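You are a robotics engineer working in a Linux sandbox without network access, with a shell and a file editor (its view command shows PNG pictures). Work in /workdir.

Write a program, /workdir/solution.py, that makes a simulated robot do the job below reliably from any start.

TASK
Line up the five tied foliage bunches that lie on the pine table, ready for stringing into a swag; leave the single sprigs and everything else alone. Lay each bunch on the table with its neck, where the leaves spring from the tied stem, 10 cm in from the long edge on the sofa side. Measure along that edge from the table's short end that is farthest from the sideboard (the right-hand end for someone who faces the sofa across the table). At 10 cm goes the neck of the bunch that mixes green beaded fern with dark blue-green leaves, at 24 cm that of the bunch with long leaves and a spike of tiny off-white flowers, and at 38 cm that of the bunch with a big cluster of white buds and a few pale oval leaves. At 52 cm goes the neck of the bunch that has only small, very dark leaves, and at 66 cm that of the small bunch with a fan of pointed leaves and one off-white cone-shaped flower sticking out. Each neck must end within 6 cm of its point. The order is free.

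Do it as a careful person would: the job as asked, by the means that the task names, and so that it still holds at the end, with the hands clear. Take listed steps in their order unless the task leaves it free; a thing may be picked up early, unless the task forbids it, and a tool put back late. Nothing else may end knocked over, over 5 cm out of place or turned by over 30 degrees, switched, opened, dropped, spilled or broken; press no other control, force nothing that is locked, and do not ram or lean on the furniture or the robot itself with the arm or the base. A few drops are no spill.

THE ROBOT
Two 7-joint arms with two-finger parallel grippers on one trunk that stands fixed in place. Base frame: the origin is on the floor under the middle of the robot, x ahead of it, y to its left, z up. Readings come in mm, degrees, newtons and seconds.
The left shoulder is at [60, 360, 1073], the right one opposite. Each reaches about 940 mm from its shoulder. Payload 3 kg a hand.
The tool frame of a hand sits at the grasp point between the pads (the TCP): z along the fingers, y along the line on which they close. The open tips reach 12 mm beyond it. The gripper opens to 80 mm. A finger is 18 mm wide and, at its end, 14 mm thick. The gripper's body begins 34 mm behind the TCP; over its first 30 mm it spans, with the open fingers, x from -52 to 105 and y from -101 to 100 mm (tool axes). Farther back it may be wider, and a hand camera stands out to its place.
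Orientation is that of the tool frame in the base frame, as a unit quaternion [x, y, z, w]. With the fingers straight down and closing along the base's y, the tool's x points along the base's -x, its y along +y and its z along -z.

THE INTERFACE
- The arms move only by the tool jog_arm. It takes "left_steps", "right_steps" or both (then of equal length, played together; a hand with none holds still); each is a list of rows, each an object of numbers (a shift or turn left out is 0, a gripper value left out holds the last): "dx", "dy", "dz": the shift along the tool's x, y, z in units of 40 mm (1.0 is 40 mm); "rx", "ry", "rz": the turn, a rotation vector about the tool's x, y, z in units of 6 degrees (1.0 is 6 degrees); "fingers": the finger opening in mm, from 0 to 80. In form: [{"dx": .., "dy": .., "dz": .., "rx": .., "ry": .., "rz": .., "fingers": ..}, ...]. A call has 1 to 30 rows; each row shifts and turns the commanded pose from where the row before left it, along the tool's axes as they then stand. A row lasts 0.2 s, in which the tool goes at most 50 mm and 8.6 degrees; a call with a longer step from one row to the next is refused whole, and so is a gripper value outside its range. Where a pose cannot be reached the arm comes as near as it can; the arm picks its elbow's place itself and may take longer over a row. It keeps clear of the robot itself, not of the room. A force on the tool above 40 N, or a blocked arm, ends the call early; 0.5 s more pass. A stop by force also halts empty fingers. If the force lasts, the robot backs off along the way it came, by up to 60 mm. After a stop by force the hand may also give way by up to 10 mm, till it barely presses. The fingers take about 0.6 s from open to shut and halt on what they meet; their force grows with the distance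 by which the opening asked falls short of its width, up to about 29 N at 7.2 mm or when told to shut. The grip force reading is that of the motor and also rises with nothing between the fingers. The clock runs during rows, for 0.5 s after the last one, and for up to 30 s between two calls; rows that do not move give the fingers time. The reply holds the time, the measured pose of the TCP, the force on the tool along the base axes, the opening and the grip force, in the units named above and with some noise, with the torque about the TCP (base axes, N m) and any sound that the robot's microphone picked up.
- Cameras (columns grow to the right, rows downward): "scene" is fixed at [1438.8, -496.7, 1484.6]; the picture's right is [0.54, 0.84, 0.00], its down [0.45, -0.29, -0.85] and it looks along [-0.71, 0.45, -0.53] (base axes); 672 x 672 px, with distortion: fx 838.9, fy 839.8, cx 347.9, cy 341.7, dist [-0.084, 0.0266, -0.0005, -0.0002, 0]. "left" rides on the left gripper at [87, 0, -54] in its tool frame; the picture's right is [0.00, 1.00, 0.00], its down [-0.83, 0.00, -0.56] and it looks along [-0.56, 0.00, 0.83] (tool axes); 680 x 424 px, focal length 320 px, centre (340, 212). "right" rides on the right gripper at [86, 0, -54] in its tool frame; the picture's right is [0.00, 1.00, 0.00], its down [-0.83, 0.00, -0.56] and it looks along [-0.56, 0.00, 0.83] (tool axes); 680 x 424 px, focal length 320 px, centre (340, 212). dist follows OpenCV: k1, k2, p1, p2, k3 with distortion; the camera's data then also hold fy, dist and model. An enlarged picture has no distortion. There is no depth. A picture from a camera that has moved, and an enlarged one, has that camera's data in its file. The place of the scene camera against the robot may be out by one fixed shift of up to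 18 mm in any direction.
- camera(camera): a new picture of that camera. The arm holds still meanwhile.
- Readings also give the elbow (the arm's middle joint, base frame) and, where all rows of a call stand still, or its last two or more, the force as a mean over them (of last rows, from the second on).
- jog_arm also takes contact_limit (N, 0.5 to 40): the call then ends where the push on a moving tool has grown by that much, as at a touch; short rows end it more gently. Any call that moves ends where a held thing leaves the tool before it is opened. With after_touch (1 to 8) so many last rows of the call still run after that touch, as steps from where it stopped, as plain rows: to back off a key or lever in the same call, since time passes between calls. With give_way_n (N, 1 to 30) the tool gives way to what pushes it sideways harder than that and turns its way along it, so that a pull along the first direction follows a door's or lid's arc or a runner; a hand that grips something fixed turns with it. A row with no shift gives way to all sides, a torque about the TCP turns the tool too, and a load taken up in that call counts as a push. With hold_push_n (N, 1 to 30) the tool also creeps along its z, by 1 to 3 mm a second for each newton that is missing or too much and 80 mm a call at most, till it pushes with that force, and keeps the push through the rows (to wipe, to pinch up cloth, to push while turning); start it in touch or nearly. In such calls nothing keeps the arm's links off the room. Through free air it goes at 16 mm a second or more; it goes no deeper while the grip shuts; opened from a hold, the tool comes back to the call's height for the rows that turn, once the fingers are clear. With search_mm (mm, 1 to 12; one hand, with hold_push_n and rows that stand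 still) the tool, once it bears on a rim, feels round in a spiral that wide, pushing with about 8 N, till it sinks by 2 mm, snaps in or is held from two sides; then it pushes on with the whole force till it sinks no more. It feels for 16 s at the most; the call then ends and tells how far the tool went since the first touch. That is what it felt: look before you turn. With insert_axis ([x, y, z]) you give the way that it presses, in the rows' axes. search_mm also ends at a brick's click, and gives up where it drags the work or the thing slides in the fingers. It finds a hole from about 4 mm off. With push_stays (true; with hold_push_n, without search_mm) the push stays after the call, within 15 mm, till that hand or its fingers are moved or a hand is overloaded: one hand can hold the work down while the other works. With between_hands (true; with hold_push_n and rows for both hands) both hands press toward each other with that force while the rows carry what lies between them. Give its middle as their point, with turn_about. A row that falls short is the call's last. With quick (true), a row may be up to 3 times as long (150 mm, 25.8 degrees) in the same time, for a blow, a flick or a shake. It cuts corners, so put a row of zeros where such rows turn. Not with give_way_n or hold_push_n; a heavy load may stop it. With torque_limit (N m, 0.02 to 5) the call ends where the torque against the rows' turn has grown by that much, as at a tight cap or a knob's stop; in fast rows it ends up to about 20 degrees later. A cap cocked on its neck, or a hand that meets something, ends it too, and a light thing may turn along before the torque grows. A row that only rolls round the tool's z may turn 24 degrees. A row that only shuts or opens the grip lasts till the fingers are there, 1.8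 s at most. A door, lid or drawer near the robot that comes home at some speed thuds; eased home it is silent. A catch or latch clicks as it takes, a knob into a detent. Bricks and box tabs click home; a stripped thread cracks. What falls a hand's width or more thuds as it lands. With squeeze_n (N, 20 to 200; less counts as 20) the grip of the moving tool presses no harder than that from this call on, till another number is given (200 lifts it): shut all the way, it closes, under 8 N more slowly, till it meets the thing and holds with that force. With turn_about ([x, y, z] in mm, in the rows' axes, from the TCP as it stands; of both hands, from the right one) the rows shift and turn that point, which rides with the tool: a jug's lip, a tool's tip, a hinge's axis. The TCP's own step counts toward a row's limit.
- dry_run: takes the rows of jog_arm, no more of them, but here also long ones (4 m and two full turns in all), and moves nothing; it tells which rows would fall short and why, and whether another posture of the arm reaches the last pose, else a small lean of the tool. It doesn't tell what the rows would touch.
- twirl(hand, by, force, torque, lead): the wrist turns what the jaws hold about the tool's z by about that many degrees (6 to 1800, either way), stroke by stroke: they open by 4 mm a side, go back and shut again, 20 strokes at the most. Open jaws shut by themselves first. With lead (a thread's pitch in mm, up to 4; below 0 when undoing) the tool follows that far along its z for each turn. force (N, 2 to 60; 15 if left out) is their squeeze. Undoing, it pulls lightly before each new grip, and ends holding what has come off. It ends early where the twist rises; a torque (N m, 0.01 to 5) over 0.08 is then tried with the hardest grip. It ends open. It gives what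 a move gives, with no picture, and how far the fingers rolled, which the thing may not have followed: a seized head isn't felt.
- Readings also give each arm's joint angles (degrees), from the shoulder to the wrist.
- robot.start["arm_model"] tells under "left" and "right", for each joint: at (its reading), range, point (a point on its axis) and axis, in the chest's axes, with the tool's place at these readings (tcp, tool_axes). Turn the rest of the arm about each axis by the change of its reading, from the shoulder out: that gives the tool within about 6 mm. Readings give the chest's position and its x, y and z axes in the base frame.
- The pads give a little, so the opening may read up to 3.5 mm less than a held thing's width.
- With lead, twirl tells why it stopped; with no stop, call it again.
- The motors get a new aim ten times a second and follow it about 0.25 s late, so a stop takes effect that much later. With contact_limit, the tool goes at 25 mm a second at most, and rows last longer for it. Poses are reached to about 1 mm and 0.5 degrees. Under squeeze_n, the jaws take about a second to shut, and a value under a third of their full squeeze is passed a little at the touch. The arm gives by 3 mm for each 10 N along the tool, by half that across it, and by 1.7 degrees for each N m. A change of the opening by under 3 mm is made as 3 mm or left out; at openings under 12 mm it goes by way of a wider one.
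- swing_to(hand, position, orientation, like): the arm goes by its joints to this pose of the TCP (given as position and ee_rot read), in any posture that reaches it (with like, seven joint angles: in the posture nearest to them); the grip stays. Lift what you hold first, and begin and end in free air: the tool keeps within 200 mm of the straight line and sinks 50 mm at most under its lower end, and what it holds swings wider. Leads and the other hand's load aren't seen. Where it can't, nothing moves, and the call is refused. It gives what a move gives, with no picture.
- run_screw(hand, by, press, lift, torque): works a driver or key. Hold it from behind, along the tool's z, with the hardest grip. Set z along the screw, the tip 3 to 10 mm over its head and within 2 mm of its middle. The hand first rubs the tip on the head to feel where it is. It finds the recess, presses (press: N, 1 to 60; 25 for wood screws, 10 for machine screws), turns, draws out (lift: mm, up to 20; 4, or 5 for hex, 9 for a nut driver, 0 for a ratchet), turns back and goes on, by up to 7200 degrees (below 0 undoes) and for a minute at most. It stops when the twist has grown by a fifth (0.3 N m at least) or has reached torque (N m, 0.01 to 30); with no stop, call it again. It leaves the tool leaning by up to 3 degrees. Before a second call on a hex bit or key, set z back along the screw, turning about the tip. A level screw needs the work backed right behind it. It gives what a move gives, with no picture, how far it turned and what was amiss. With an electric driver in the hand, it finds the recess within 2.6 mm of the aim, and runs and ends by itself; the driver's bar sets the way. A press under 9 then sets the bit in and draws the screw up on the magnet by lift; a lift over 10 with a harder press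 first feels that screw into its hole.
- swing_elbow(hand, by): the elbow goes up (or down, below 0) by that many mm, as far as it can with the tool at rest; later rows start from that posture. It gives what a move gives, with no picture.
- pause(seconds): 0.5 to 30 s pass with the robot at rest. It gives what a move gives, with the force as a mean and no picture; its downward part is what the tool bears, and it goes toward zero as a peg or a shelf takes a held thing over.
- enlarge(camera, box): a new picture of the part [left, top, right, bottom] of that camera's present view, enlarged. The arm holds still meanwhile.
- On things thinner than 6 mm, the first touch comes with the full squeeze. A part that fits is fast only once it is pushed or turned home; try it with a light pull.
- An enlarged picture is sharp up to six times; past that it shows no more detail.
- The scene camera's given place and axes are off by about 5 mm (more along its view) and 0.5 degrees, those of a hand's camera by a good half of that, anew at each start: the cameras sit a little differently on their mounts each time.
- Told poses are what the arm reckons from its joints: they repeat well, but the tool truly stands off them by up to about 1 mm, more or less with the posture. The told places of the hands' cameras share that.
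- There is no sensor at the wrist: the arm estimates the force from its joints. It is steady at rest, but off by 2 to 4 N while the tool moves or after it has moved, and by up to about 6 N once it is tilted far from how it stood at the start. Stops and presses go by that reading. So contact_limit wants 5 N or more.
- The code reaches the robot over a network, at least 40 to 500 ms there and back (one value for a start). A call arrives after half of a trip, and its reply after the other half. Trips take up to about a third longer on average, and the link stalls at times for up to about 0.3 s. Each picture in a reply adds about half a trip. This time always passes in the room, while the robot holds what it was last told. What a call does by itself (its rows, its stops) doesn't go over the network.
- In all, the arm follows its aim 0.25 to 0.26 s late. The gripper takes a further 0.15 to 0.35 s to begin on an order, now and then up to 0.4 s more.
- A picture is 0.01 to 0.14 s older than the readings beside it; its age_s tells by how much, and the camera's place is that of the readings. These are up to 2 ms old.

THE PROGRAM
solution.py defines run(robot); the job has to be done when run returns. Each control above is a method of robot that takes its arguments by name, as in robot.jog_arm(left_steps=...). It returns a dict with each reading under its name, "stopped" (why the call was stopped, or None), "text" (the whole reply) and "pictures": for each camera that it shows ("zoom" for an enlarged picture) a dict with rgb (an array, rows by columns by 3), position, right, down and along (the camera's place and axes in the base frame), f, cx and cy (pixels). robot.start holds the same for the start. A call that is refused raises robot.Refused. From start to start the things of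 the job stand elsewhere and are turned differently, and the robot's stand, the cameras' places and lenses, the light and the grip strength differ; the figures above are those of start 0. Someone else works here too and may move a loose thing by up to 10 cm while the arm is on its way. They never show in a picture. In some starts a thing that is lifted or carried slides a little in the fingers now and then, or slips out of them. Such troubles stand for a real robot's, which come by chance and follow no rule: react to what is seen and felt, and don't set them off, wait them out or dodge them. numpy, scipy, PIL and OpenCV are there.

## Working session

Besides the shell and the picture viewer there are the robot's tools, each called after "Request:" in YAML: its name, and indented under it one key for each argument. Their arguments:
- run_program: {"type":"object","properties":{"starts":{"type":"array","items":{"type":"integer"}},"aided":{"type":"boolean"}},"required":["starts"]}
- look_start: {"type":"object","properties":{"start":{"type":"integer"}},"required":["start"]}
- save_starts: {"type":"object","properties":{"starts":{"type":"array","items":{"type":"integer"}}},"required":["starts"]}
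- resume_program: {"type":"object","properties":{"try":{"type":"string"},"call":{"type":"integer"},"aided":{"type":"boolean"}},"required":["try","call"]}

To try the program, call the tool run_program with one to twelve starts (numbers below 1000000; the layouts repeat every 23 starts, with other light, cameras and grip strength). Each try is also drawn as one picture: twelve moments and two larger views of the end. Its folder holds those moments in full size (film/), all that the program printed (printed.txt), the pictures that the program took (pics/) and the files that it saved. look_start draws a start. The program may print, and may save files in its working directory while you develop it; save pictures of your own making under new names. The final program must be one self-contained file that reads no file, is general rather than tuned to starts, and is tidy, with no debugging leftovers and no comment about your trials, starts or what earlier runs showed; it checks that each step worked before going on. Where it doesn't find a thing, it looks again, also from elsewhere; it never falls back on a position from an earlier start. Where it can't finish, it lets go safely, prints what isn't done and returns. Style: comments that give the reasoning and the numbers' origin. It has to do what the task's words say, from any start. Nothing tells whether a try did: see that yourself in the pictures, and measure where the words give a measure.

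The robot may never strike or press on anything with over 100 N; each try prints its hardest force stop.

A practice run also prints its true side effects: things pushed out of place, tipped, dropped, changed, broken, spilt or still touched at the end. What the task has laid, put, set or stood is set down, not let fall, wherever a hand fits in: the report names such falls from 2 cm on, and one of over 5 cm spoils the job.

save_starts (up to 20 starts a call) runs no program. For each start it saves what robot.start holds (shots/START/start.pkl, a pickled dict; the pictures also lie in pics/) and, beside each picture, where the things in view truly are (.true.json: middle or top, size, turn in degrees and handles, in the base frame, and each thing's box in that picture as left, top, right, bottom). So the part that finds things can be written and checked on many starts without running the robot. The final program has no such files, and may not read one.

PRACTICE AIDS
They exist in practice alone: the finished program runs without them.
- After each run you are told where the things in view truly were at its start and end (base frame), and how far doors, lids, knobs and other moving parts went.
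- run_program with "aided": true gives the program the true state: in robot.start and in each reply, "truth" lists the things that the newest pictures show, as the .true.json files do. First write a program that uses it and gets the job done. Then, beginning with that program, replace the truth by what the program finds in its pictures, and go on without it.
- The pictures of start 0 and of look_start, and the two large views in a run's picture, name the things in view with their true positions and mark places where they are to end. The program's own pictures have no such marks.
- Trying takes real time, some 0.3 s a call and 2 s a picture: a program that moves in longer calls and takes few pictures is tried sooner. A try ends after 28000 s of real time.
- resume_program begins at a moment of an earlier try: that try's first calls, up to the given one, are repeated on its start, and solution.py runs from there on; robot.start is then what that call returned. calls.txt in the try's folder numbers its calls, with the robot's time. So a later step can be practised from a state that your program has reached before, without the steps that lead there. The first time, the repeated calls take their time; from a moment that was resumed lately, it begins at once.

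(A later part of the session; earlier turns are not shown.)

```bash
cd /workdir && cat dev/parts/1_head.py && cat dev/parts/5_plan.py
```

```text
"""Line up five tied foliage bunches along the sofa edge of the pine table.

The program finds the table's corner with a hand camera and then repeats one cycle: survey
the table, recognise each bunch by its outline and colours, and make one move. A move carries
a bunch by its stem to its point, or prepares that: it clears leaves away from a stem, draws
a far bunch into reach, or sets a bunch down between the two arms. Since every cycle starts
from a new survey, a bunch that slipped or was shifted by someone is simply taken again, and
the last survey is the check of the whole job.

Lengths are in mm and angles in degrees. Table coordinates (u, v) start at the corner named in
the task: u runs along the sofa edge and v inward. In a bunch's own frame the neck is the
origin, x points into the leaves and y to their left.
"""
from collections import Counter, namedtuple
from contextlib import suppress
from functools import partial
from itertools import product

import cv2
import numpy as np
from scipy.spatial import cKDTree
from scipy.spatial.transform import Rotation

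# The task: necks 100 mm in from the edge, each within 60 mm of its point.
LINE_IN = 100
TOLERANCE = 60
SETTLED = 25        # A neck this near is left alone; that leaves over half for measuring error.
UPRIGHT = 90        # With the leaves pointing inward the five fit side by side, untouched.

# The gripper, from its description.
TIP_BEYOND = 12     # The fingertips reach this far past the TCP.
FINGER_WIDTH = 18
FINGER_THICKNESS = 14
FINGERTIP_EDGE = (7.5, 0, 10)   # Where the rounded tips end as the hand's camera sees them.
CAMERA_MOUNT = (87, 0, -54)
CAMERA_TILT = 34    # A tool pitched by this much looks straight down.
FINGER_ROW = 280    # Above this row of a hand's picture no finger shows.

OPENING = 24        # Twice the thickest tied stem, yet narrow enough for a crowded one.
SLIDE_IN = 4        # The fingers land this far behind the grip, so as to miss the wire loop.
CLOSE_UP = 42       # Fingertip height for the last look: just over the highest leaves (35).
CARRY = 45          # Clears the other bunches, and a bunch that slips falls under 50 mm.
HOVER = 120
TOUCH_FORCE = 7     # A little over the error of the force reading (5 N).
MAX_MOVES = 40      # Five carries and a few preparations are needed; the rest is for mishaps.

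# Colours as (brightness, greenness, blueness) against the pine; see colour_code. They are the
# means measured on the foliage: dark, teal, fern green and white.
LEAF_COLOURS = {'d': (-0.95, 0.42, 0.28), 't': (-0.15, 0.58, 0.27),
                'f': (-0.20, 0.42, 0.08), 'w': (0.00, 0.28, 0.25)}
COLOUR_SPREAD = (0.30, 0.07, 0.08)
CELL = 5            # One letter of a bunch's drawing.
LEAF_HEIGHT = 13    # The level at which foliage is mapped: its mean height.


class Trouble(Exception):
    """A step did not work out. The next survey shows how things stand."""


# ---------------------------------------------------------------- geometry

def wrap(angle):
    return (angle + 180) % 360 - 180


def turn(angle):
    cos, sin = np.cos(np.radians(angle)), np.sin(np.radians(angle))
    return np.array([[cos, -sin], [sin, cos]])


def bearing(vector):
    return np.degrees(np.arctan2(vector[1], vector[0]))


def grid(low, high, step):
    """Points that fill a rectangle, as rows (y) by columns (x) by 2."""
    return np.dstack(np.meshgrid(*(np.arange(a, b + step / 2, step) for a, b in zip(low, high))))


def patch(low, high, step=4):
    return grid(low, high, step).reshape(-1, 2)


class Crowd:
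    """Points on the table that something else should keep away from."""

    def __init__(self, *groups):
        self.tree = cKDTree(np.vstack([[[1e5, 1e5]], *groups]))

    def gaps(self, points):
        return self.tree.query(points)[0]

    def hits(self, points, margin):
        return int(np.isfinite(self.tree.query(points, distance_upper_bound=margin)[0]).sum())


class Pose(namedtuple('Pose', 'neck heading side')):
    """How a bunch lies. Side is 1 as drawn below, and -1 when it has rolled over."""

    def place(self, points):
        """Table coordinates of points given in the bunch's own frame."""
        return self.neck + (np.asarray(points, float) * [1, self.side]) @ turn(self.heading).T


class Table:
    def __init__(self, corner, angle, top):
        self.corner, self.angle, self.top = corner, angle, top

    def point(self, uv, height=0.0):
        """Base coordinates of table points, at a height above the top."""
        xy = self.corner + np.asarray(uv, float) @ turn(self.angle).T
        return np.concatenate([xy, np.full(xy.shape[:-1] + (1,), self.top + height)], axis=-1)

    def coordinates(self, position):
        return (position[:2] - self.corner) @ turn(self.angle)


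# ---------------------------------------------------------------- the five bunches

# Points that are looked up in layers of evidence, and the weight of each.
Pattern = namedtuple('Pattern', 'points layers weights')
# A tied stem: its length behind the neck, its width at the neck, the height of its axis.
Stem = namedtuple('Stem', 'length width height')
# The wire loop on a stem: the place of its middle, and its radius along the stem.
Loop = namedtuple('Loop', 'x y height radius')


class Bunch:
    """What one bunch looks like, and how it is held.

    All is measured on pictures of the bunch from above. goal: u of its point. height: how high
    its leaves stand on average. grip: how far behind the neck the pads are just clear of the
    wire loop, which would spoil the hold. pinch: how thick the stem is there. drawing: the
    leaves, one letter of LEAF_COLOURS for each CELL, with '=' at the neck.
    """

    def __init__(self, name, goal, height, grip, pinch, stem, loop, drawing):
        self.name, self.goal, self.height = name, np.array([goal, LINE_IN], float), height
        self.grip, self.pinch, self.stem, self.loop = grip, pinch, stem, loop
        self.foliage = self.read_drawing(drawing.split())
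        self.leaves = self.foliage.points[self.foliage.layers < len(LEAF_COLOURS)]
        self.body = np.vstack([self.leaves, patch((-stem.length, 0), (0, 0), CELL)])
        # What the two open fingers cover as they land and slide in.
        reach = np.array([FINGER_WIDTH / 2, OPENING / 2 + FINGER_THICKNESS])
        self.finger_room = patch(-reach - [grip + SLIDE_IN, 0], reach - [grip, 0])

    @staticmethod
    def read_drawing(lines):
        """The leaves, each on the layer of its colour, and a rim of bare table round them."""
        bare, pad = len(LEAF_COLOURS), 3
        kinds = np.full((len(lines) + 2 * pad, max(map(len, lines)) + 2 * pad), bare)
        for row, line in enumerate(lines):
            for col, letter in enumerate(line):
                if letter in LEAF_COLOURS:
                    kinds[row + pad, col + pad] = list(LEAF_COLOURS).index(letter)
        leafy = (kinds < bare).astype(np.uint8)
        rows, cols = np.nonzero(cv2.dilate(leafy, np.ones((5, 5))))
        neck_row = next(row for row, line in enumerate(lines) if line[0] == '=')
        points = np.column_stack([cols - pad, neck_row + pad - rows]) * float(CELL)
        # The rim counts for little, since in a heap a neighbour lies there.
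        weights = np.where(leafy[rows, cols], 1.0, 0.3) / leafy.sum()
        return Pattern(points, kinds[rows, cols], weights)

    def goal_pose(self, side=1):
        return Pose(self.goal, UPRIGHT, side)


# ---------------------------------------------------------------- choosing a move

# A way to hold a stem: the fingers close across it, with the camera behind the stem (flip 0) or
# over the leaves (flip 180). A lean gains up to 3 mm of reach a degree, but it lowers one side of
# the hand. The pitches are those that keep it above the bunch's own leaves and the table.
Hold = namedtuple('Hold', 'arm flip pitch')
PITCHES = {0: range(-12, 13, 6), 180: range(0, 31, 6)}
# From the grip: where a hand that leans steeply comes lower than other bunches' leaves.
LOW_SIDE = patch((-110, -100), (-30, 100), 20)
# The three kinds of move. A target is a Pose; start and end are the fingertips' table points.
Carry = namedtuple('Carry', 'bunch hold target')
Sweep = namedtuple('Sweep', 'bunch hold start end')
Drag = namedtuple('Drag', 'bunch hold start end')


class Planner:
    """Chooses the next move from one survey. Costs are in rough, common units of nuisance."""

    def __init__(self, table, survey, arms, arm_in_use, history, fallen):
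        self.table, self.poses, self.litter = table, survey.poses, Crowd(survey.litter)
        self.arms, self.arm_in_use, self.history, self.fallen = arms, arm_in_use, history, fallen
        self.tried = Counter((move.bunch, way) for move in history
                             for way in (type(move), move.hold))
        self.holds = [Hold(arm, flip, pitch) for arm in arms
                      for flip in PITCHES for pitch in PITCHES[flip]]
        self.bodies = {bunch: pose.place(bunch.body) for bunch, pose in self.poses.items()}
        self.others = {bunch: Crowd(*(body for other, body in self.bodies.items()
                                      if other is not bunch)) for bunch in self.poses}
        self.waiting = [bunch for bunch in self.poses if not self.in_place(bunch)]

    def in_place(self, bunch):
        pose = self.poses[bunch]
        miss = np.linalg.norm(pose.neck - bunch.goal)
        if self.tried[bunch, Carry] >= 4:       # Stop fussing once it is safely within bounds.
            return miss < TOLERANCE - 20
        if bunch in self.fallen and self.ready(bunch):      # It is to be laid, not let fall.
            return False
        # A few millimetres are not worth the risk of picking up twine with the stem.
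        near = TOLERANCE - 20 if self.littered(bunch, pose) else SETTLED
        return miss < near and abs(wrap(pose.heading - UPRIGHT)) < 40

    def finished(self):
        return len(self.poses) == len(BUNCHES) and not self.waiting

    def next_move(self):
        """The best move now, or None if nothing helps."""
        on_top = [bunch for bunch in self.waiting if not self.buried(bunch)]
        ready = [bunch for bunch in self.waiting if self.ready(bunch)]
        top_ready = [bunch for bunch in on_top if bunch in ready]
        top_stuck = [bunch for bunch in on_top if bunch not in ready]
        # From the surest kind of move to the last resort.
        for moves, bunches in ((self.carries_home, top_ready), (self.sweeps, top_stuck),
                               (self.carries_home, ready), (self.carries_aside, top_ready),
                               (self.drags, top_stuck), (self.carries_aside, ready),
                               (partial(self.carries_home, overlap=np.inf), self.waiting)):
            options = [option for bunch in bunches for option in moves(bunch) if option[0] < np.inf]
            if options:
                return min(options, key=lambda option: option[0])[1]
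        return None

    def buried(self, bunch):
        """Where two bunches overlap, the one with the higher leaves lies on top and goes first.

        If that one gets nowhere in several moves, the other has its turn.
        """
        def rank(one):
            return sum(self.tried[one, kind] for kind in (Carry, Sweep, Drag)) // 5, -one.height

        here = Crowd(self.bodies[bunch], self.poses[bunch].place(bunch.finger_room))
        return any(rank(other) < rank(bunch) and here.hits(self.bodies[other], CELL) > 2
                   for other in self.waiting)

    def strain(self, bunch, hold, pose):
        position = self.table.point(pose.place([-bunch.grip, 0]), tip_drop(hold.pitch))
        if abs(hold.pitch) > hold.arm.most_lean(position):
            return np.inf
        return hold.arm.strain(position, self.table.angle + pose.heading + hold.flip, hold.pitch)

    def least_strain(self, bunch, pose):
        return min(self.strain(bunch, hold, pose) for hold in self.holds)

    def crowding(self, bunch, pose):
        """How many points of the fingers' room other bunches take up."""
        return self.others[bunch].hits(pose.place(bunch.finger_room), CELL)

    def littered(self, bunch, pose):
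        """Twine within the fingers' room would be pinched with the stem and carried off."""
        return self.litter.hits(pose.place(bunch.finger_room), 3)

    def ready(self, bunch):
        """Whether the stem can be taken as it lies.

        The survey can't tell a leaf just inside the fingers' room from one just outside. So
        each clearing move earns the bunch a try, and the fingers' landing decides.
        """
        pose = self.poses[bunch]
        cleared = self.tried[bunch, Sweep] + self.tried[bunch, Drag] > self.tried[bunch, Carry]
        return (self.least_strain(bunch, pose) <= 1 and not self.littered(bunch, pose)
                and self.crowding(bunch, pose) <= (30 if cleared else 3))

    def hold_cost(self, bunch, hold):
        """Rather stay with the same arm, upright, and vary what has been tried before."""
        return (3 * (hold.arm is not self.arm_in_use) + hold.flip / 180 + abs(hold.pitch) / 6
                + 2 * self.tried[bunch, hold])

    def carry_costs(self, bunch, start, target):
        """(cost, hold) for each hold that gets the bunch from one pose to the other."""
        middle = bunch.leaves.mean(axis=0)
        for hold in self.holds:
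            strains = [self.strain(bunch, hold, pose) for pose in (start, target)]
            if max(strains) > 1:
                continue
            first, last = (hold.arm.wound(self.table.point(pose.place([-bunch.grip, 0])),
                                          self.table.angle + pose.heading + hold.flip)
                           for pose in (start, target))
            way = [Pose(start.neck + t * (target.neck - start.neck),
                        start.heading + t * (last - first), start.side)
                   for t in np.linspace(0.2, 0.8, 4)]
            # All of the way has to be in reach, and a bunch that slips has to land on the table.
            if all(self.strain(bunch, hold, pose) <= 1.1 and pose.place(middle).min() > 15
                   for pose in way):
                cost = 2 * sum(strains) + abs(last - first) / 90 + self.hold_cost(bunch, hold)
                for pose in () if -6 <= hold.pitch <= 12 else (start, target):
                    cost += self.others[bunch].hits(pose.place(LOW_SIDE - [bunch.grip, 0]), 10)
                yield cost, hold

    def later_goals(self, bunch):
        """The room that the other waiting bunches will need."""
        return Crowd(*(other.goal_pose(self.poses[other].side).place(other.body)
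                       for other in self.waiting if other is not bunch))

    def carries_home(self, bunch, overlap=3):
        """Carries to the bunch's point that lay at most so many of its cells on other bunches."""
        start, later = self.poses[bunch], self.later_goals(bunch)
        stems = Crowd(*(self.poses[other].place(other.finger_room)
                        for other in self.waiting if other is not bunch))
        for lean, shift in product(range(-20, 21, 10), ((0, 0), (12, 0), (-12, 0), (0, -12))):
            target = Pose(bunch.goal + shift, UPRIGHT + lean, start.side)
            body = target.place(bunch.body)
            hits = (self.others[bunch].hits(body, CELL) + stems.hits(body, 2 * CELL)
                    + 5 * self.crowding(bunch, target))
            if hits <= overlap:
                untidy = abs(lean) / 4 + np.hypot(*shift) / 3 + hits + later.hits(body, CELL) / 3
                for cost, hold in self.carry_costs(bunch, start, target):
                    yield untidy + cost, Carry(bunch, hold, target)

    def carries_aside(self, bunch):
        """Carries to a free spot, for the other arm to take over or to make way for a bunch."""
        start, later = self.poses[bunch], self.later_goals(bunch)
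        goal = bunch.goal_pose(start.side)
        in_the_way = (later.hits(self.bodies[bunch], CELL)
                      + self.others[bunch].hits(self.bodies[bunch], CELL) > 2)
        if not in_the_way and any(self.carry_costs(bunch, start, goal)):
            return
        spots = []
        for neck, heading in product(patch((100, 100), (700, 380), 40), range(0, 181, 45)):
            spot = Pose(neck, heading, start.side)
            body = spot.place(bunch.body)
            room = np.vstack([body, spot.place(bunch.finger_room * [1, 1.5])])
            if room.min() > 20 and not self.others[bunch].hits(room, 15):
                spots.append((later.hits(body, CELL) / 10 + self.litter.hits(room, 8) / 3
                              + np.linalg.norm(neck - bunch.goal) / 40, spot))
        for awkward, spot in sorted(spots, key=lambda item: item[0]):
            onward = [cost for cost, _ in self.carry_costs(bunch, spot, goal)]
            for cost, hold in self.carry_costs(bunch, start, spot) if onward else ():
                yield awkward + cost + min(onward), Carry(bunch, hold, spot)

    def sweeps(self, bunch):
        """Shut fingers land behind the stem's tip and push the neighbour's leaves aside."""
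        pose = self.poses[bunch]
        # Sweeping gets two chances, and two more after each drag.
        chances = 2 + 2 * self.tried[bunch, Drag]
        if not self.crowding(bunch, pose) or self.tried[bunch, Sweep] >= chances:
            return
        half = np.array([FINGER_WIDTH / 2, FINGER_THICKNESS])
        fingers = patch(-half, half)
        behind = -(bunch.stem.length + FINGER_WIDTH / 2 + 7)       # 7: the survey's error.
        for free_side, hold in product((1, -1), self.holds):
            # The stroke ends with the fingers' far face 10 mm beyond the room that a grasp needs.
            start, end = np.array([behind, 30 * free_side]), np.array([behind, -22 * free_side])
            stroke = pose.place(np.vstack([fingers + stop for stop in np.linspace(start, end, 3)]))
            # The arm stands as if it held a bunch that lay that much farther back.
            as_if = pose._replace(neck=pose.place([behind + bunch.grip, 0]))
            strain = self.strain(bunch, hold, as_if)
            if (strain < 0.8 and not self.others[bunch].hits(pose.place(fingers + start), CELL)
                    and self.others[bunch].hits(stroke, CELL) and not self.litter.hits(stroke, 3)):
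                yield (2 * strain + self.hold_cost(bunch, hold),
                       Sweep(bunch, hold, pose.place(start), pose.place(end)))

    def hook_holds(self, bunch, point):
        """The holds in which shut fingers reach a point, the most upright first.

        They lean toward the shoulder, which adds up to 80 mm of reach.
        """
        for pitch, arm, skew in product((0, 15, 30), self.arms, (0, -20, 20)):
            position = self.table.point(point)
            yaw = bearing(arm.shoulder - position) + skew if pitch else arm.easy_yaw(position)
            hold = Hold(arm, yaw - self.table.angle - self.poses[bunch].heading, pitch)
            if self.hook_reaches(bunch, hold, point):
                yield hold

    def hook_reaches(self, bunch, hold, point):
        """As no close-up will move this aim, it may use part of the margin that a grasp keeps."""
        position = self.table.point(point, LEAF_HEIGHT + tip_drop(hold.pitch))
        yaw = self.table.angle + self.poses[bunch].heading + hold.flip
        return (hold.pitch <= hold.arm.most_lean(position)
                and hold.arm.strain(position, yaw, hold.pitch) < 1.15)

    def drags(self, bunch):
        """Shut fingers come down behind the leaves and draw the bunch to a better place."""
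        earlier = [move.start for move in self.history if isinstance(move, Drag)]
        if len(earlier) >= MAX_MOVES // 3:      # Keep most of the moves for carrying.
            return
        leaves = self.poses[bunch].place(bunch.leaves)
        middle = leaves.mean(axis=0)
        for direction, aside in product(range(0, 360, 15), range(-60, 61, 10)):
            axes = turn(direction)
            depths, offsets = ((leaves - middle) @ axes).T
            lane = depths[np.abs(offsets - aside) < FINGER_THICKNESS]
            if len(lane) < 40:      # Under 35 mm of leaves ahead would slip past the fingers.
                continue
            # Land behind the leaves or, if that is too far, on them, up to just past their ridge.
            for depth in np.arange(lane.min() - FINGER_THICKNESS, np.percentile(lane, 67), 4):
                start = middle + axes @ [depth, aside]
                holds = list(self.hook_holds(bunch, start))
                if holds:
                    break
            else:
                continue
            # Where a drag has left the bunch lying, the next one should begin elsewhere.
            doubt = max(0, depth - lane.min()) / 5 + 3 * Crowd(*earlier).hits([start], 12)
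            touch = middle + axes @ [max(depth, lane.min() - FINGER_WIDTH / 2), aside]
            for length in (45, 70, 95):
                end = start + length * axes[:, 0]
                hold = next((hold for hold in holds if self.hook_reaches(bunch, hold, end)), None)
                if hold is not None:
                    # The leaves may catch on either edge of the fingers.
                    outcome = np.mean([self.drag_cost(bunch, touch + edge, end + edge)
                                       for edge in (8 * axes[:, 1], -8 * axes[:, 1])])
                    bumps = self.others[bunch].hits(np.linspace(start, end, 4), 20)
                    yield doubt + length / 50 + outcome + 5 * bumps, Drag(bunch, hold, start, end)

    def drag_cost(self, bunch, start, end):
        """How badly a bunch would lie, and what it would disturb, if pushed from start to end."""
        pose, middle, way = self.poses[bunch], bunch.leaves.mean(axis=0), []
        step = (end - start) / 5
        for point in start + np.outer(range(5), step):
            # Pushed off its middle, a bunch turns as well; it rests some 45 mm round that middle.
            lever = point - pose.place(middle)
            swing = np.degrees(np.linalg.det([lever, step]) / (45 ** 2 + lever @ lever))
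            pose = Pose(point + step + turn(swing) @ (pose.neck - point),
                        pose.heading + swing, pose.side)
            way.append(pose.place(bunch.body))
        if pose.place(middle).min() < 60 or pose.neck.min() < 30:       # Too near an edge.
            return np.inf
        strain = self.least_strain(bunch, pose)
        return (5 * strain + 20 * max(0, strain - 0.7)
                + self.crowding(bunch, pose) / 3 + self.littered(bunch, pose)
                + self.litter.hits(np.vstack(way), 8) / 5
                + self.others[bunch].hits(way[-1], 10) / 5)
```

```bash
cd /workdir && cat dev/parts/4_arm.py dev/parts/6_job.py
```

```text
# ---------------------------------------------------------------- moving

def tool_rotation(yaw, pitch):
    """Fingers down, the camera looking toward yaw, and the hand leaning that way by pitch."""
    return Rotation.from_euler('ZY', [yaw, 180 + pitch], degrees=True)


def tip_drop(pitch):
    """How far the lowest edge of a fingertip lies under the TCP."""
    return turn(abs(pitch))[:, 0] @ [TIP_BEYOND, FINGER_WIDTH / 2]


class Arm:
    # From the arm model: the wrist lies 207 mm behind the TCP and 88 mm off the tool's axis, and
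    # a straight arm spans 718 mm to it. The last joint turns about 155 degrees either way from
    # its middle. Strain starts at the first figure of a pair and is 1 at the second.
    WRIST_BACK, WRIST_OFF = 207, 88
    STRETCH = (660, 705)
    TWIST = (100, 145)

    def __init__(self, robot, side):
        self.robot, self.side, self.sign = robot, side, 1 if side == 'left' else -1
        self.shoulder = np.array([60, 360 * self.sign, 1073])
        self.camera_shift = None        # Along the picture's right and down, once measured.
        self.yaw = 0.0                  # Counted on past 180, as the wrist winds up.
        self.tangled = False            # It has fallen short, so a joint may be at its end.
        self.rest = np.array([380, 560 * self.sign, 1050])      # High up at the robot's side.
        self.front = np.array([630, 250 * self.sign, 980])      # Upper arm 10 degrees forward.
        self.note(robot.start)

    def note(self, reply):
        self.position = np.array(reply[self.side + '_position'], float)
        self.rotation = Rotation.from_quat(reply[self.side + '_ee_rot'])
        axes = self.rotation.as_matrix()
        self.yaw += wrap(bearing(axes[:2, 1]) - 90 - self.yaw)
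        self.pitch = np.degrees(np.arctan2(axes[2, 0], -axes[2, 2]))
        self.opening = reply[self.side + '_grip_width']
        self.stopped = reply['stopped']

    def easy_yaw(self, position):
        """The yaw at which the last joint is in the middle of its range."""
        return bearing(position - self.shoulder) - 45 * self.sign

    def wound(self, position, yaw):
        """The turn of that yaw which lies within the last joint's range."""
        return self.easy_yaw(position) + wrap(yaw - self.easy_yaw(position))

    def most_lean(self, position):
        """Near the shoulder the forearm is steep, and a leaning hand would come into line with
        it, where the wrist flips over. This keeps 30 degrees between them at table height."""
        return max(0, (np.linalg.norm((position - self.shoulder)[:2]) - 500) / 9)

    def strain(self, position, yaw, pitch):
        """0 for an easy pose, 1 at the limit of what the arm surely reaches, more beyond."""
        lean = turn(pitch)[:, 0]
        back = np.append(lean[1] * turn(yaw)[:, 0], lean[0])
        span = self.shoulder - position - self.WRIST_BACK * back
        along = span @ back
        stretch = np.hypot(np.linalg.norm(span - along * back) - self.WRIST_OFF, along)
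        twist = abs(wrap(yaw - self.easy_yaw(position)))
        return max(0, *((value - easy) / (limit - easy) for value, (easy, limit)
                        in ((stretch, self.STRETCH), (twist, self.TWIST))))

    def glide(self, position, yaw, pitch, step, fingers=None, **options):
        """Go straight from the measured pose, by step mm and 7 degrees a row at most."""
        way = position - self.position
        skew = (tool_rotation(self.yaw, self.pitch).inv() * self.rotation).as_rotvec()
        angle = np.hypot(yaw - self.yaw, pitch - self.pitch) + np.degrees(np.linalg.norm(skew))
        count = int(np.ceil(max(1, np.linalg.norm(way) / step, angle / 7)))
        rows, before = [], self.rotation
        for *angles, rest in np.linspace((self.yaw, self.pitch, 1), (yaw, pitch, 0), count + 1)[1:]:
            after = tool_rotation(*angles) * Rotation.from_rotvec(rest * skew)
            values = [*before.inv().apply(way / count) / 40,
                      *(before.inv() * after).as_rotvec(degrees=True) / 6]
            rows.append(dict(zip(('dx', 'dy', 'dz', 'rx', 'ry', 'rz'), map(float, values))))
            before = after
        if fingers is not None:
            rows[0]['fingers'] = fingers
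        # 25 rows turn by less than 180 degrees, so the count of the yaw stays unambiguous.
        for first in range(0, count, 25):
            self.note(self.robot.jog_arm(**{self.side + '_steps': rows[first:first + 25]},
                                         **options))
            if self.stopped:
                break

    def move(self, position, yaw=None, pitch=None, fingers=None, step=45):
        """A move that is meant to meet nothing."""
        yaw, pitch = self.yaw if yaw is None else yaw, self.pitch if pitch is None else pitch
        for _ in range(2):      # The arm may lag at the end of a long, fast move.
            self.glide(position, yaw, pitch, step, fingers)
            if self.stopped:
                raise Trouble(self.stopped)
            if np.linalg.norm(position - self.position) < 3 and abs(yaw - self.yaw) < 3:
                return
        self.tangled = True
        raise Trouble(f'the {self.side} arm fell short of its aim')

    def within_reach(self, position, yaw, pitch):
        """The place itself, or the next one toward the shoulder that the arm reaches with ease."""
        inward = np.append(turn(bearing(self.shoulder - position))[:, 0], 0)
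        places = [position + back * inward for back in range(0, 300, 20)]
        return min(places, key=lambda place: max(0.8, self.strain(place, yaw, pitch)))

    def travel(self, position, yaw, pitch, fingers=None):
        """A long move high over the table.

        A leaning hand that swings round carries the wrist out of reach, so it turns upright.
        On the way in from the side, two shoulder joints come into line, and a hand that turned
        there would spin them to their ends. So it comes round to the front first.
        """
        if np.linalg.norm(self.rest - self.position) < 20:
            self.move(self.front, 0, 0)
        if abs(yaw - self.yaw) > 20:
            if abs(self.pitch) > 3:
                self.move(self.within_reach(self.position, self.yaw, 0), self.yaw, 0)
            if abs(pitch) > 3:
                self.move(self.within_reach(position, yaw, 0), yaw, 0, fingers)
        self.move(position, yaw, pitch, fingers)

    def feel(self, position, step, force=TOUCH_FORCE):
        """A slow move that ends where it meets something. Tells whether it did."""
        self.glide(position, self.yaw, self.pitch, step, contact_limit=force)
        return bool(self.stopped)

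    def set_fingers(self, opening):
        self.note(self.robot.jog_arm(**{self.side + '_steps': [{'fingers': float(opening)}]}))

    def look(self, box=None):
        """A picture, or an enlarged part of one, with the camera's place corrected."""
        if box is None:
            picture = dict(self.robot.camera(camera=self.side)['pictures'][self.side])
        else:
            picture = dict(self.robot.enlarge(camera=self.side, box=box)['pictures']['zoom'])
        if self.camera_shift is not None:
            axes = np.array([picture['right'], picture['down']])
            picture['position'] = picture['position'] + self.camera_shift @ axes
        return picture

    def aim_camera(self, position, yaw, pitch):
        """Bring the camera to a place, or as near to it as the arm reaches with ease."""
        position = position - tool_rotation(yaw, pitch).apply(CAMERA_MOUNT)
        position = self.within_reach(position, yaw, pitch)
        self.travel(position, self.wound(position, yaw), pitch, fingers=80)

    def park(self):
        """Wait out of the other arm's way and view; a tangled arm regains its first posture."""
        if self.tangled:
            self.tangled = False
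            self.note(self.robot.swing_to(
                hand=self.side, position=self.rest.tolist(),
                orientation=tool_rotation(0, 0).as_quat().tolist(),
                like=[float(angle) for angle in self.robot.start[self.side + '_joint angles']]))
            self.yaw = wrap(self.yaw)
        elif np.linalg.norm(self.rest - self.position) > 20:
            self.travel(self.rest, 0, 0)


# ---------------------------------------------------------------- the job

class Job:
    # Camera places in front of the robot from which to look down for the table's corner.
    OVERVIEWS = ((480, 120, 1180), (480, -10, 1180), (400, 250, 1180), (400, -120, 1180))
    # Where on the table the camera stands for a survey. From the first place, 440 mm up, four
    # enlarged parts cover the whole line and all that lies in reach behind it.
    STATIONS = ((370, 100), (560, 180), (180, 180))
    STEM_FOUND = 0.55       # Of 1: more than a stick, a tip or a ring alone can score (0.4).

    def __init__(self, robot):
        self.robot = robot
        self.arms = [Arm(robot, 'left'), Arm(robot, 'right')]
        self.table = self.survey = None
        self.tables = {}        # As each arm has felt it: their readings are each 1 mm out.
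        self.litter = np.empty((0, 2))
        self.sightings = []
        self.history = []       # The moves begun so far.
        self.fallen = set()     # Bunches that were picked up and have not been set down.
        self.retries = Counter()        # Of an arm's calibration, and of a bunch's close-up.
        self.setbacks = 0       # Moves that have failed in a row.
        self.holding = False

    # -- getting about

    def height(self):
        """Of the fingertips above the table."""
        return self.arm.position[2] - tip_drop(self.arm.pitch) - self.table.top

    def above(self, uv, height):
        """The TCP's position with the fingertips at this height over a table point."""
        return self.table.point(uv, height + tip_drop(self.arm.pitch))

    def straight_to(self, height):
        return self.arm.position + [0, 0, height - self.height()]

    def rise(self):
        """Straight up, and slowly while the fingers are still among leaves."""
        if self.table is None:
            return
        for height, step in ((CLOSE_UP, 15), (HOVER, 40)):
            if self.height() < height - 5:
                self.arm.glide(self.straight_to(height), self.arm.yaw, self.arm.pitch, step)

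    def withdraw(self):
        """Leave the table with an empty hand, however the last move has ended."""
        if self.holding:
            self.set_down()
        self.rise()
        if self.arm.tangled:
            self.arm.park()

    def use(self, arm):
        """Only one arm is over the table at a time."""
        self.rise()
        for other in self.arms:
            if other is not arm:
                other.park()
        self.arm, self.table = arm, self.tables.get(arm, self.table)

    def approach(self, hold, heading, uv, height, fingers):
        """Come down from above to a height that is still clear of all leaves."""
        self.use(hold.arm)
        position = self.table.point(uv, HOVER + tip_drop(hold.pitch))
        yaw = self.arm.wound(position, self.table.angle + heading + hold.flip)
        self.arm.travel(position, yaw, hold.pitch, fingers)
        self.arm.move(self.above(uv, height), step=30)

    # -- looking

    def find_table(self):
        self.use(self.arm)
        for place in self.OVERVIEWS:
            try:
                self.withdraw()
                self.arm.aim_camera(np.array(place), 0, CAMERA_TILT)
                picture = self.arm.look()
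                sighting = sight_corner(picture)
            except Trouble:
                continue
            if sighting is not None:
                self.sightings.append((picture['position'], *sighting))
                for earlier in self.sightings[:-1]:
                    self.table = triangulate_table([earlier, self.sightings[-1]])
                    if self.table is not None:
                        self.sightings = [earlier, self.sightings[-1]]
                        return
        raise Trouble("the table's corner was not found")

    def look_round(self):
        """Survey the table: from further places if a bunch is missing or moves keep failing."""
        self.withdraw()
        pictures = []
        for count in range(len(self.STATIONS)):
            station = self.STATIONS[(self.setbacks // 2 + count) % len(self.STATIONS)]
            for pitch in (0, 25):       # The far half, then the near half.
                self.arm.aim_camera(self.table.point(station, 440), self.table.angle + 90, pitch)
                pictures += [self.arm.look([left, 0, left + 450, FINGER_ROW]) for left in (230, 0)]
            self.survey = Survey(self.table, pictures, self.litter)
            if len(self.survey.poses) == len(BUNCHES):
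                self.litter = self.survey.litter        # No unrecognised bunch is among it.
                return

    def calibrate(self, arm):
        """Touch a bare spot for the table's height, and check the camera on the fingertips.

        A grasp has to be right to about 3 mm, which the camera's told place alone is not.
        """
        things = Crowd(self.survey.litter,
                       *(pose.place(bunch.body) for bunch, pose in self.survey.poses.items()))

        def merit(uv):
            position = self.table.point(uv)
            return min(things.gaps(uv), 110) - 100 * arm.strain(position, arm.easy_yaw(position), 0)

        spots = sorted(patch((100, 80), (660, 440), 40), key=merit, reverse=True)
        spot = spots[2 * self.retries[arm] % 10]
        self.retries[arm] += 1
        heading = arm.easy_yaw(self.table.point(spot)) - self.table.angle
        # The height from two pictures may be out by 15 mm. A stop takes effect 0.25 s late, so
        # at 6 mm a second the fingers press only 1.5 mm too far.
        self.approach(Hold(arm, 0, 0), heading, spot, 55, OPENING)
        if not arm.feel(self.above(spot, -20), step=1.2) or self.height() > 20:
            raise Trouble('the fingers did not meet the table where it should be')
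        top = self.table.top + self.height()
        arm.move(self.straight_to(self.height() + 15))
        picture = arm.look()
        seen = fingertip_pixel(picture)
        if seen is None:
            raise Trouble('the spot for the touch was not bare')
        *told, depth = project(picture, arm.position + arm.rotation.apply(FINGERTIP_EDGE))
        arm.camera_shift = (told - seen) * depth / picture['f']
        corner = np.mean([eye + ray * (eye[2] - top) for eye, ray, _ in self.sightings], axis=0)
        self.table = self.tables[arm] = Table(corner[:2], self.table.angle, top)

    # -- the three moves

    def grasp(self, bunch, hold):
        """Take the stem just behind the wire loop, with the fingertips down on the table."""
        pose = self.survey.poses[bunch]
        landing = pose.place([-bunch.grip - SLIDE_IN, 0])
        self.approach(hold, pose.heading, landing, CLOSE_UP, OPENING)
        arm = self.arm
        score, seen = fit_stem(self.table, arm.look(), bunch, pose)
        if score > self.STEM_FOUND:
            pose = seen
        elif self.retries[bunch] < 3:       # After that it is hidden, not gone.
            self.retries[bunch] += 1
            raise Trouble('its stem is not where the survey showed it')
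        yaw = arm.yaw + wrap(self.table.angle + pose.heading + hold.flip - arm.yaw)
        # A finger that lands on the loop stops 2 to 4 mm high; then try again farther back. If
        # moves keep failing, the table's height may be what is wrong, so allow a little more.
        highest = 1.6 + 0.5 * min(self.setbacks, 3)
        for back in (bunch.grip, bunch.grip + SLIDE_IN):
            landing = pose.place([-back - SLIDE_IN, 0])
            arm.move(self.straight_to(CLOSE_UP))
            arm.move(self.above(landing, CLOSE_UP), yaw)
            # Aim well into the table: only a stop by touch takes the pressure off again.
            arm.feel(self.above(landing, -6), step=2)
            if self.height() < highest:
                break
        else:
            raise Trouble('the fingers landed on something')
        # Pads that press on the table jam as they close, so slide in a little above it.
        level = max(self.height(), 0) + 0.5
        arm.glide(self.straight_to(level), yaw, hold.pitch, 2)
        arm.glide(self.above(pose.place([-back, 0]), level), yaw, hold.pitch, 2)
        self.holding = True
        arm.set_fingers(0)
        # The pads give, so a stem may read thinner; a loop or leaves add 5 mm or more.
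        if not 0.4 * bunch.pinch < arm.opening < bunch.pinch + 4:
            raise Trouble(f'the fingers closed to {arm.opening:.0f} mm, not on the bare stem')

    def set_down(self):
        """Lower what the hand holds until it rests, and only then open."""
        for _ in range(2):      # Drooping leaves may meet the table first.
            if self.arm.opening > 1 and self.height() > 3:
                self.arm.feel(self.straight_to(0.5), step=4)
        # Open no wider than needed, so as not to push twine or leaves about.
        self.arm.set_fingers(min(self.arm.opening + 12, 80))
        self.holding = False

    def carry(self, bunch, hold, target):
        """Take a bunch by its stem, carry it low over the table and lay it at the target."""
        self.grasp(bunch, hold)
        self.fallen.add(bunch)
        arm = self.arm
        site = target.place([-bunch.grip, 0])
        yaw = arm.wound(self.table.point(site), self.table.angle + target.heading + hold.flip)
        arm.move(self.straight_to(CARRY), step=9)
        arm.move(self.above(site, CARRY), yaw, step=30)
        if arm.opening < 0.4 * bunch.pinch:
            raise Trouble('it slipped out of the fingers')
        self.set_down()
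        self.fallen.discard(bunch)
        # Back away from the loop before rising, or a finger could hook it.
        away = self.above(target.place([-bunch.grip - SLIDE_IN, 0]), self.height() + 0.5)
        arm.glide(away, arm.yaw, arm.pitch, 4)

    def sweep(self, bunch, hold, start, end):
        """Push a neighbour's leaves away from the stem with the side of the shut fingers."""
        self.approach(hold, self.survey.poses[bunch].heading, start, CLOSE_UP, 0)
        # 3 mm over the table the fingers catch every leaf, yet pass over twine.
        self.arm.feel(self.above(start, 3), step=4)
        if self.height() > 7:
            raise Trouble('the fingers landed on something')
        self.arm.feel(self.above(end, 3), step=5)
        # Ease off the leaves, so that they don't ride up with the fingers.
        ease = self.above(start, 3) - self.arm.position
        self.arm.feel(self.arm.position + ease * 5 / max(np.linalg.norm(ease), 5), step=5)

    def drag(self, bunch, hold, start, end):
        """Hook the shut fingers behind the leaves and draw the bunch over the table."""
        self.approach(hold, self.survey.poses[bunch].heading, start, CLOSE_UP + 10, 0)
        # A leaning hand stays higher, so that its low side clears the leaves.
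        lowest = 3 + hold.pitch / 3
        self.arm.feel(self.above(start, lowest), step=3)
        # Fingers that rest on leaves press by another millimetre, about 3 N, to keep their hold.
        self.arm.feel(self.above(end, max(self.height() - 1, lowest)), 5, force=2 * TOUCH_FORCE)

    # -- putting it together

    def work(self):
        self.find_table()
        actions = {Carry: self.carry, Sweep: self.sweep, Drag: self.drag}
        for _ in range(MAX_MOVES):
            try:
                self.look_round()
                planner = Planner(self.table, self.survey, self.arms, self.arm,
                                  self.history, self.fallen)
                move = planner.next_move()
                if move is None:
                    # Before giving up, see the table from each station.
                    if planner.finished() or self.setbacks >= 2 * len(self.STATIONS):
                        return
                    raise Trouble('no useful move was seen')
                if move.hold.arm not in self.tables:
                    self.calibrate(move.hold.arm)
                    continue
                print(f'{type(move).__name__}: {move.bunch.name}, {move.hold.arm.side} arm')
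                self.history.append(move)
                actions[type(move)](*move)
                self.setbacks = 0
            except (Trouble, self.robot.Refused) as trouble:
                print(f'  That did not work: {trouble}')
                self.setbacks += 1
        self.look_round()

    def report(self):
        poses = self.survey.poses if self.survey else {}
        for bunch in BUNCHES:
            if bunch not in poses:
                print(f'NOT DONE: the {bunch.name} was not found')
                continue
            miss = np.linalg.norm(poses[bunch].neck - bunch.goal)
            verdict = 'Done' if miss < TOLERANCE else 'NOT DONE'
            print(f'{verdict}: the neck of the {bunch.name} is {miss:.0f} mm from its point')


def run(robot):
    job = Job(robot)
    try:
        job.work()
    except (Trouble, robot.Refused) as trouble:
        print(f'Stopped: {trouble}')
        with suppress(Trouble, robot.Refused):
            job.withdraw()
    job.report()
```

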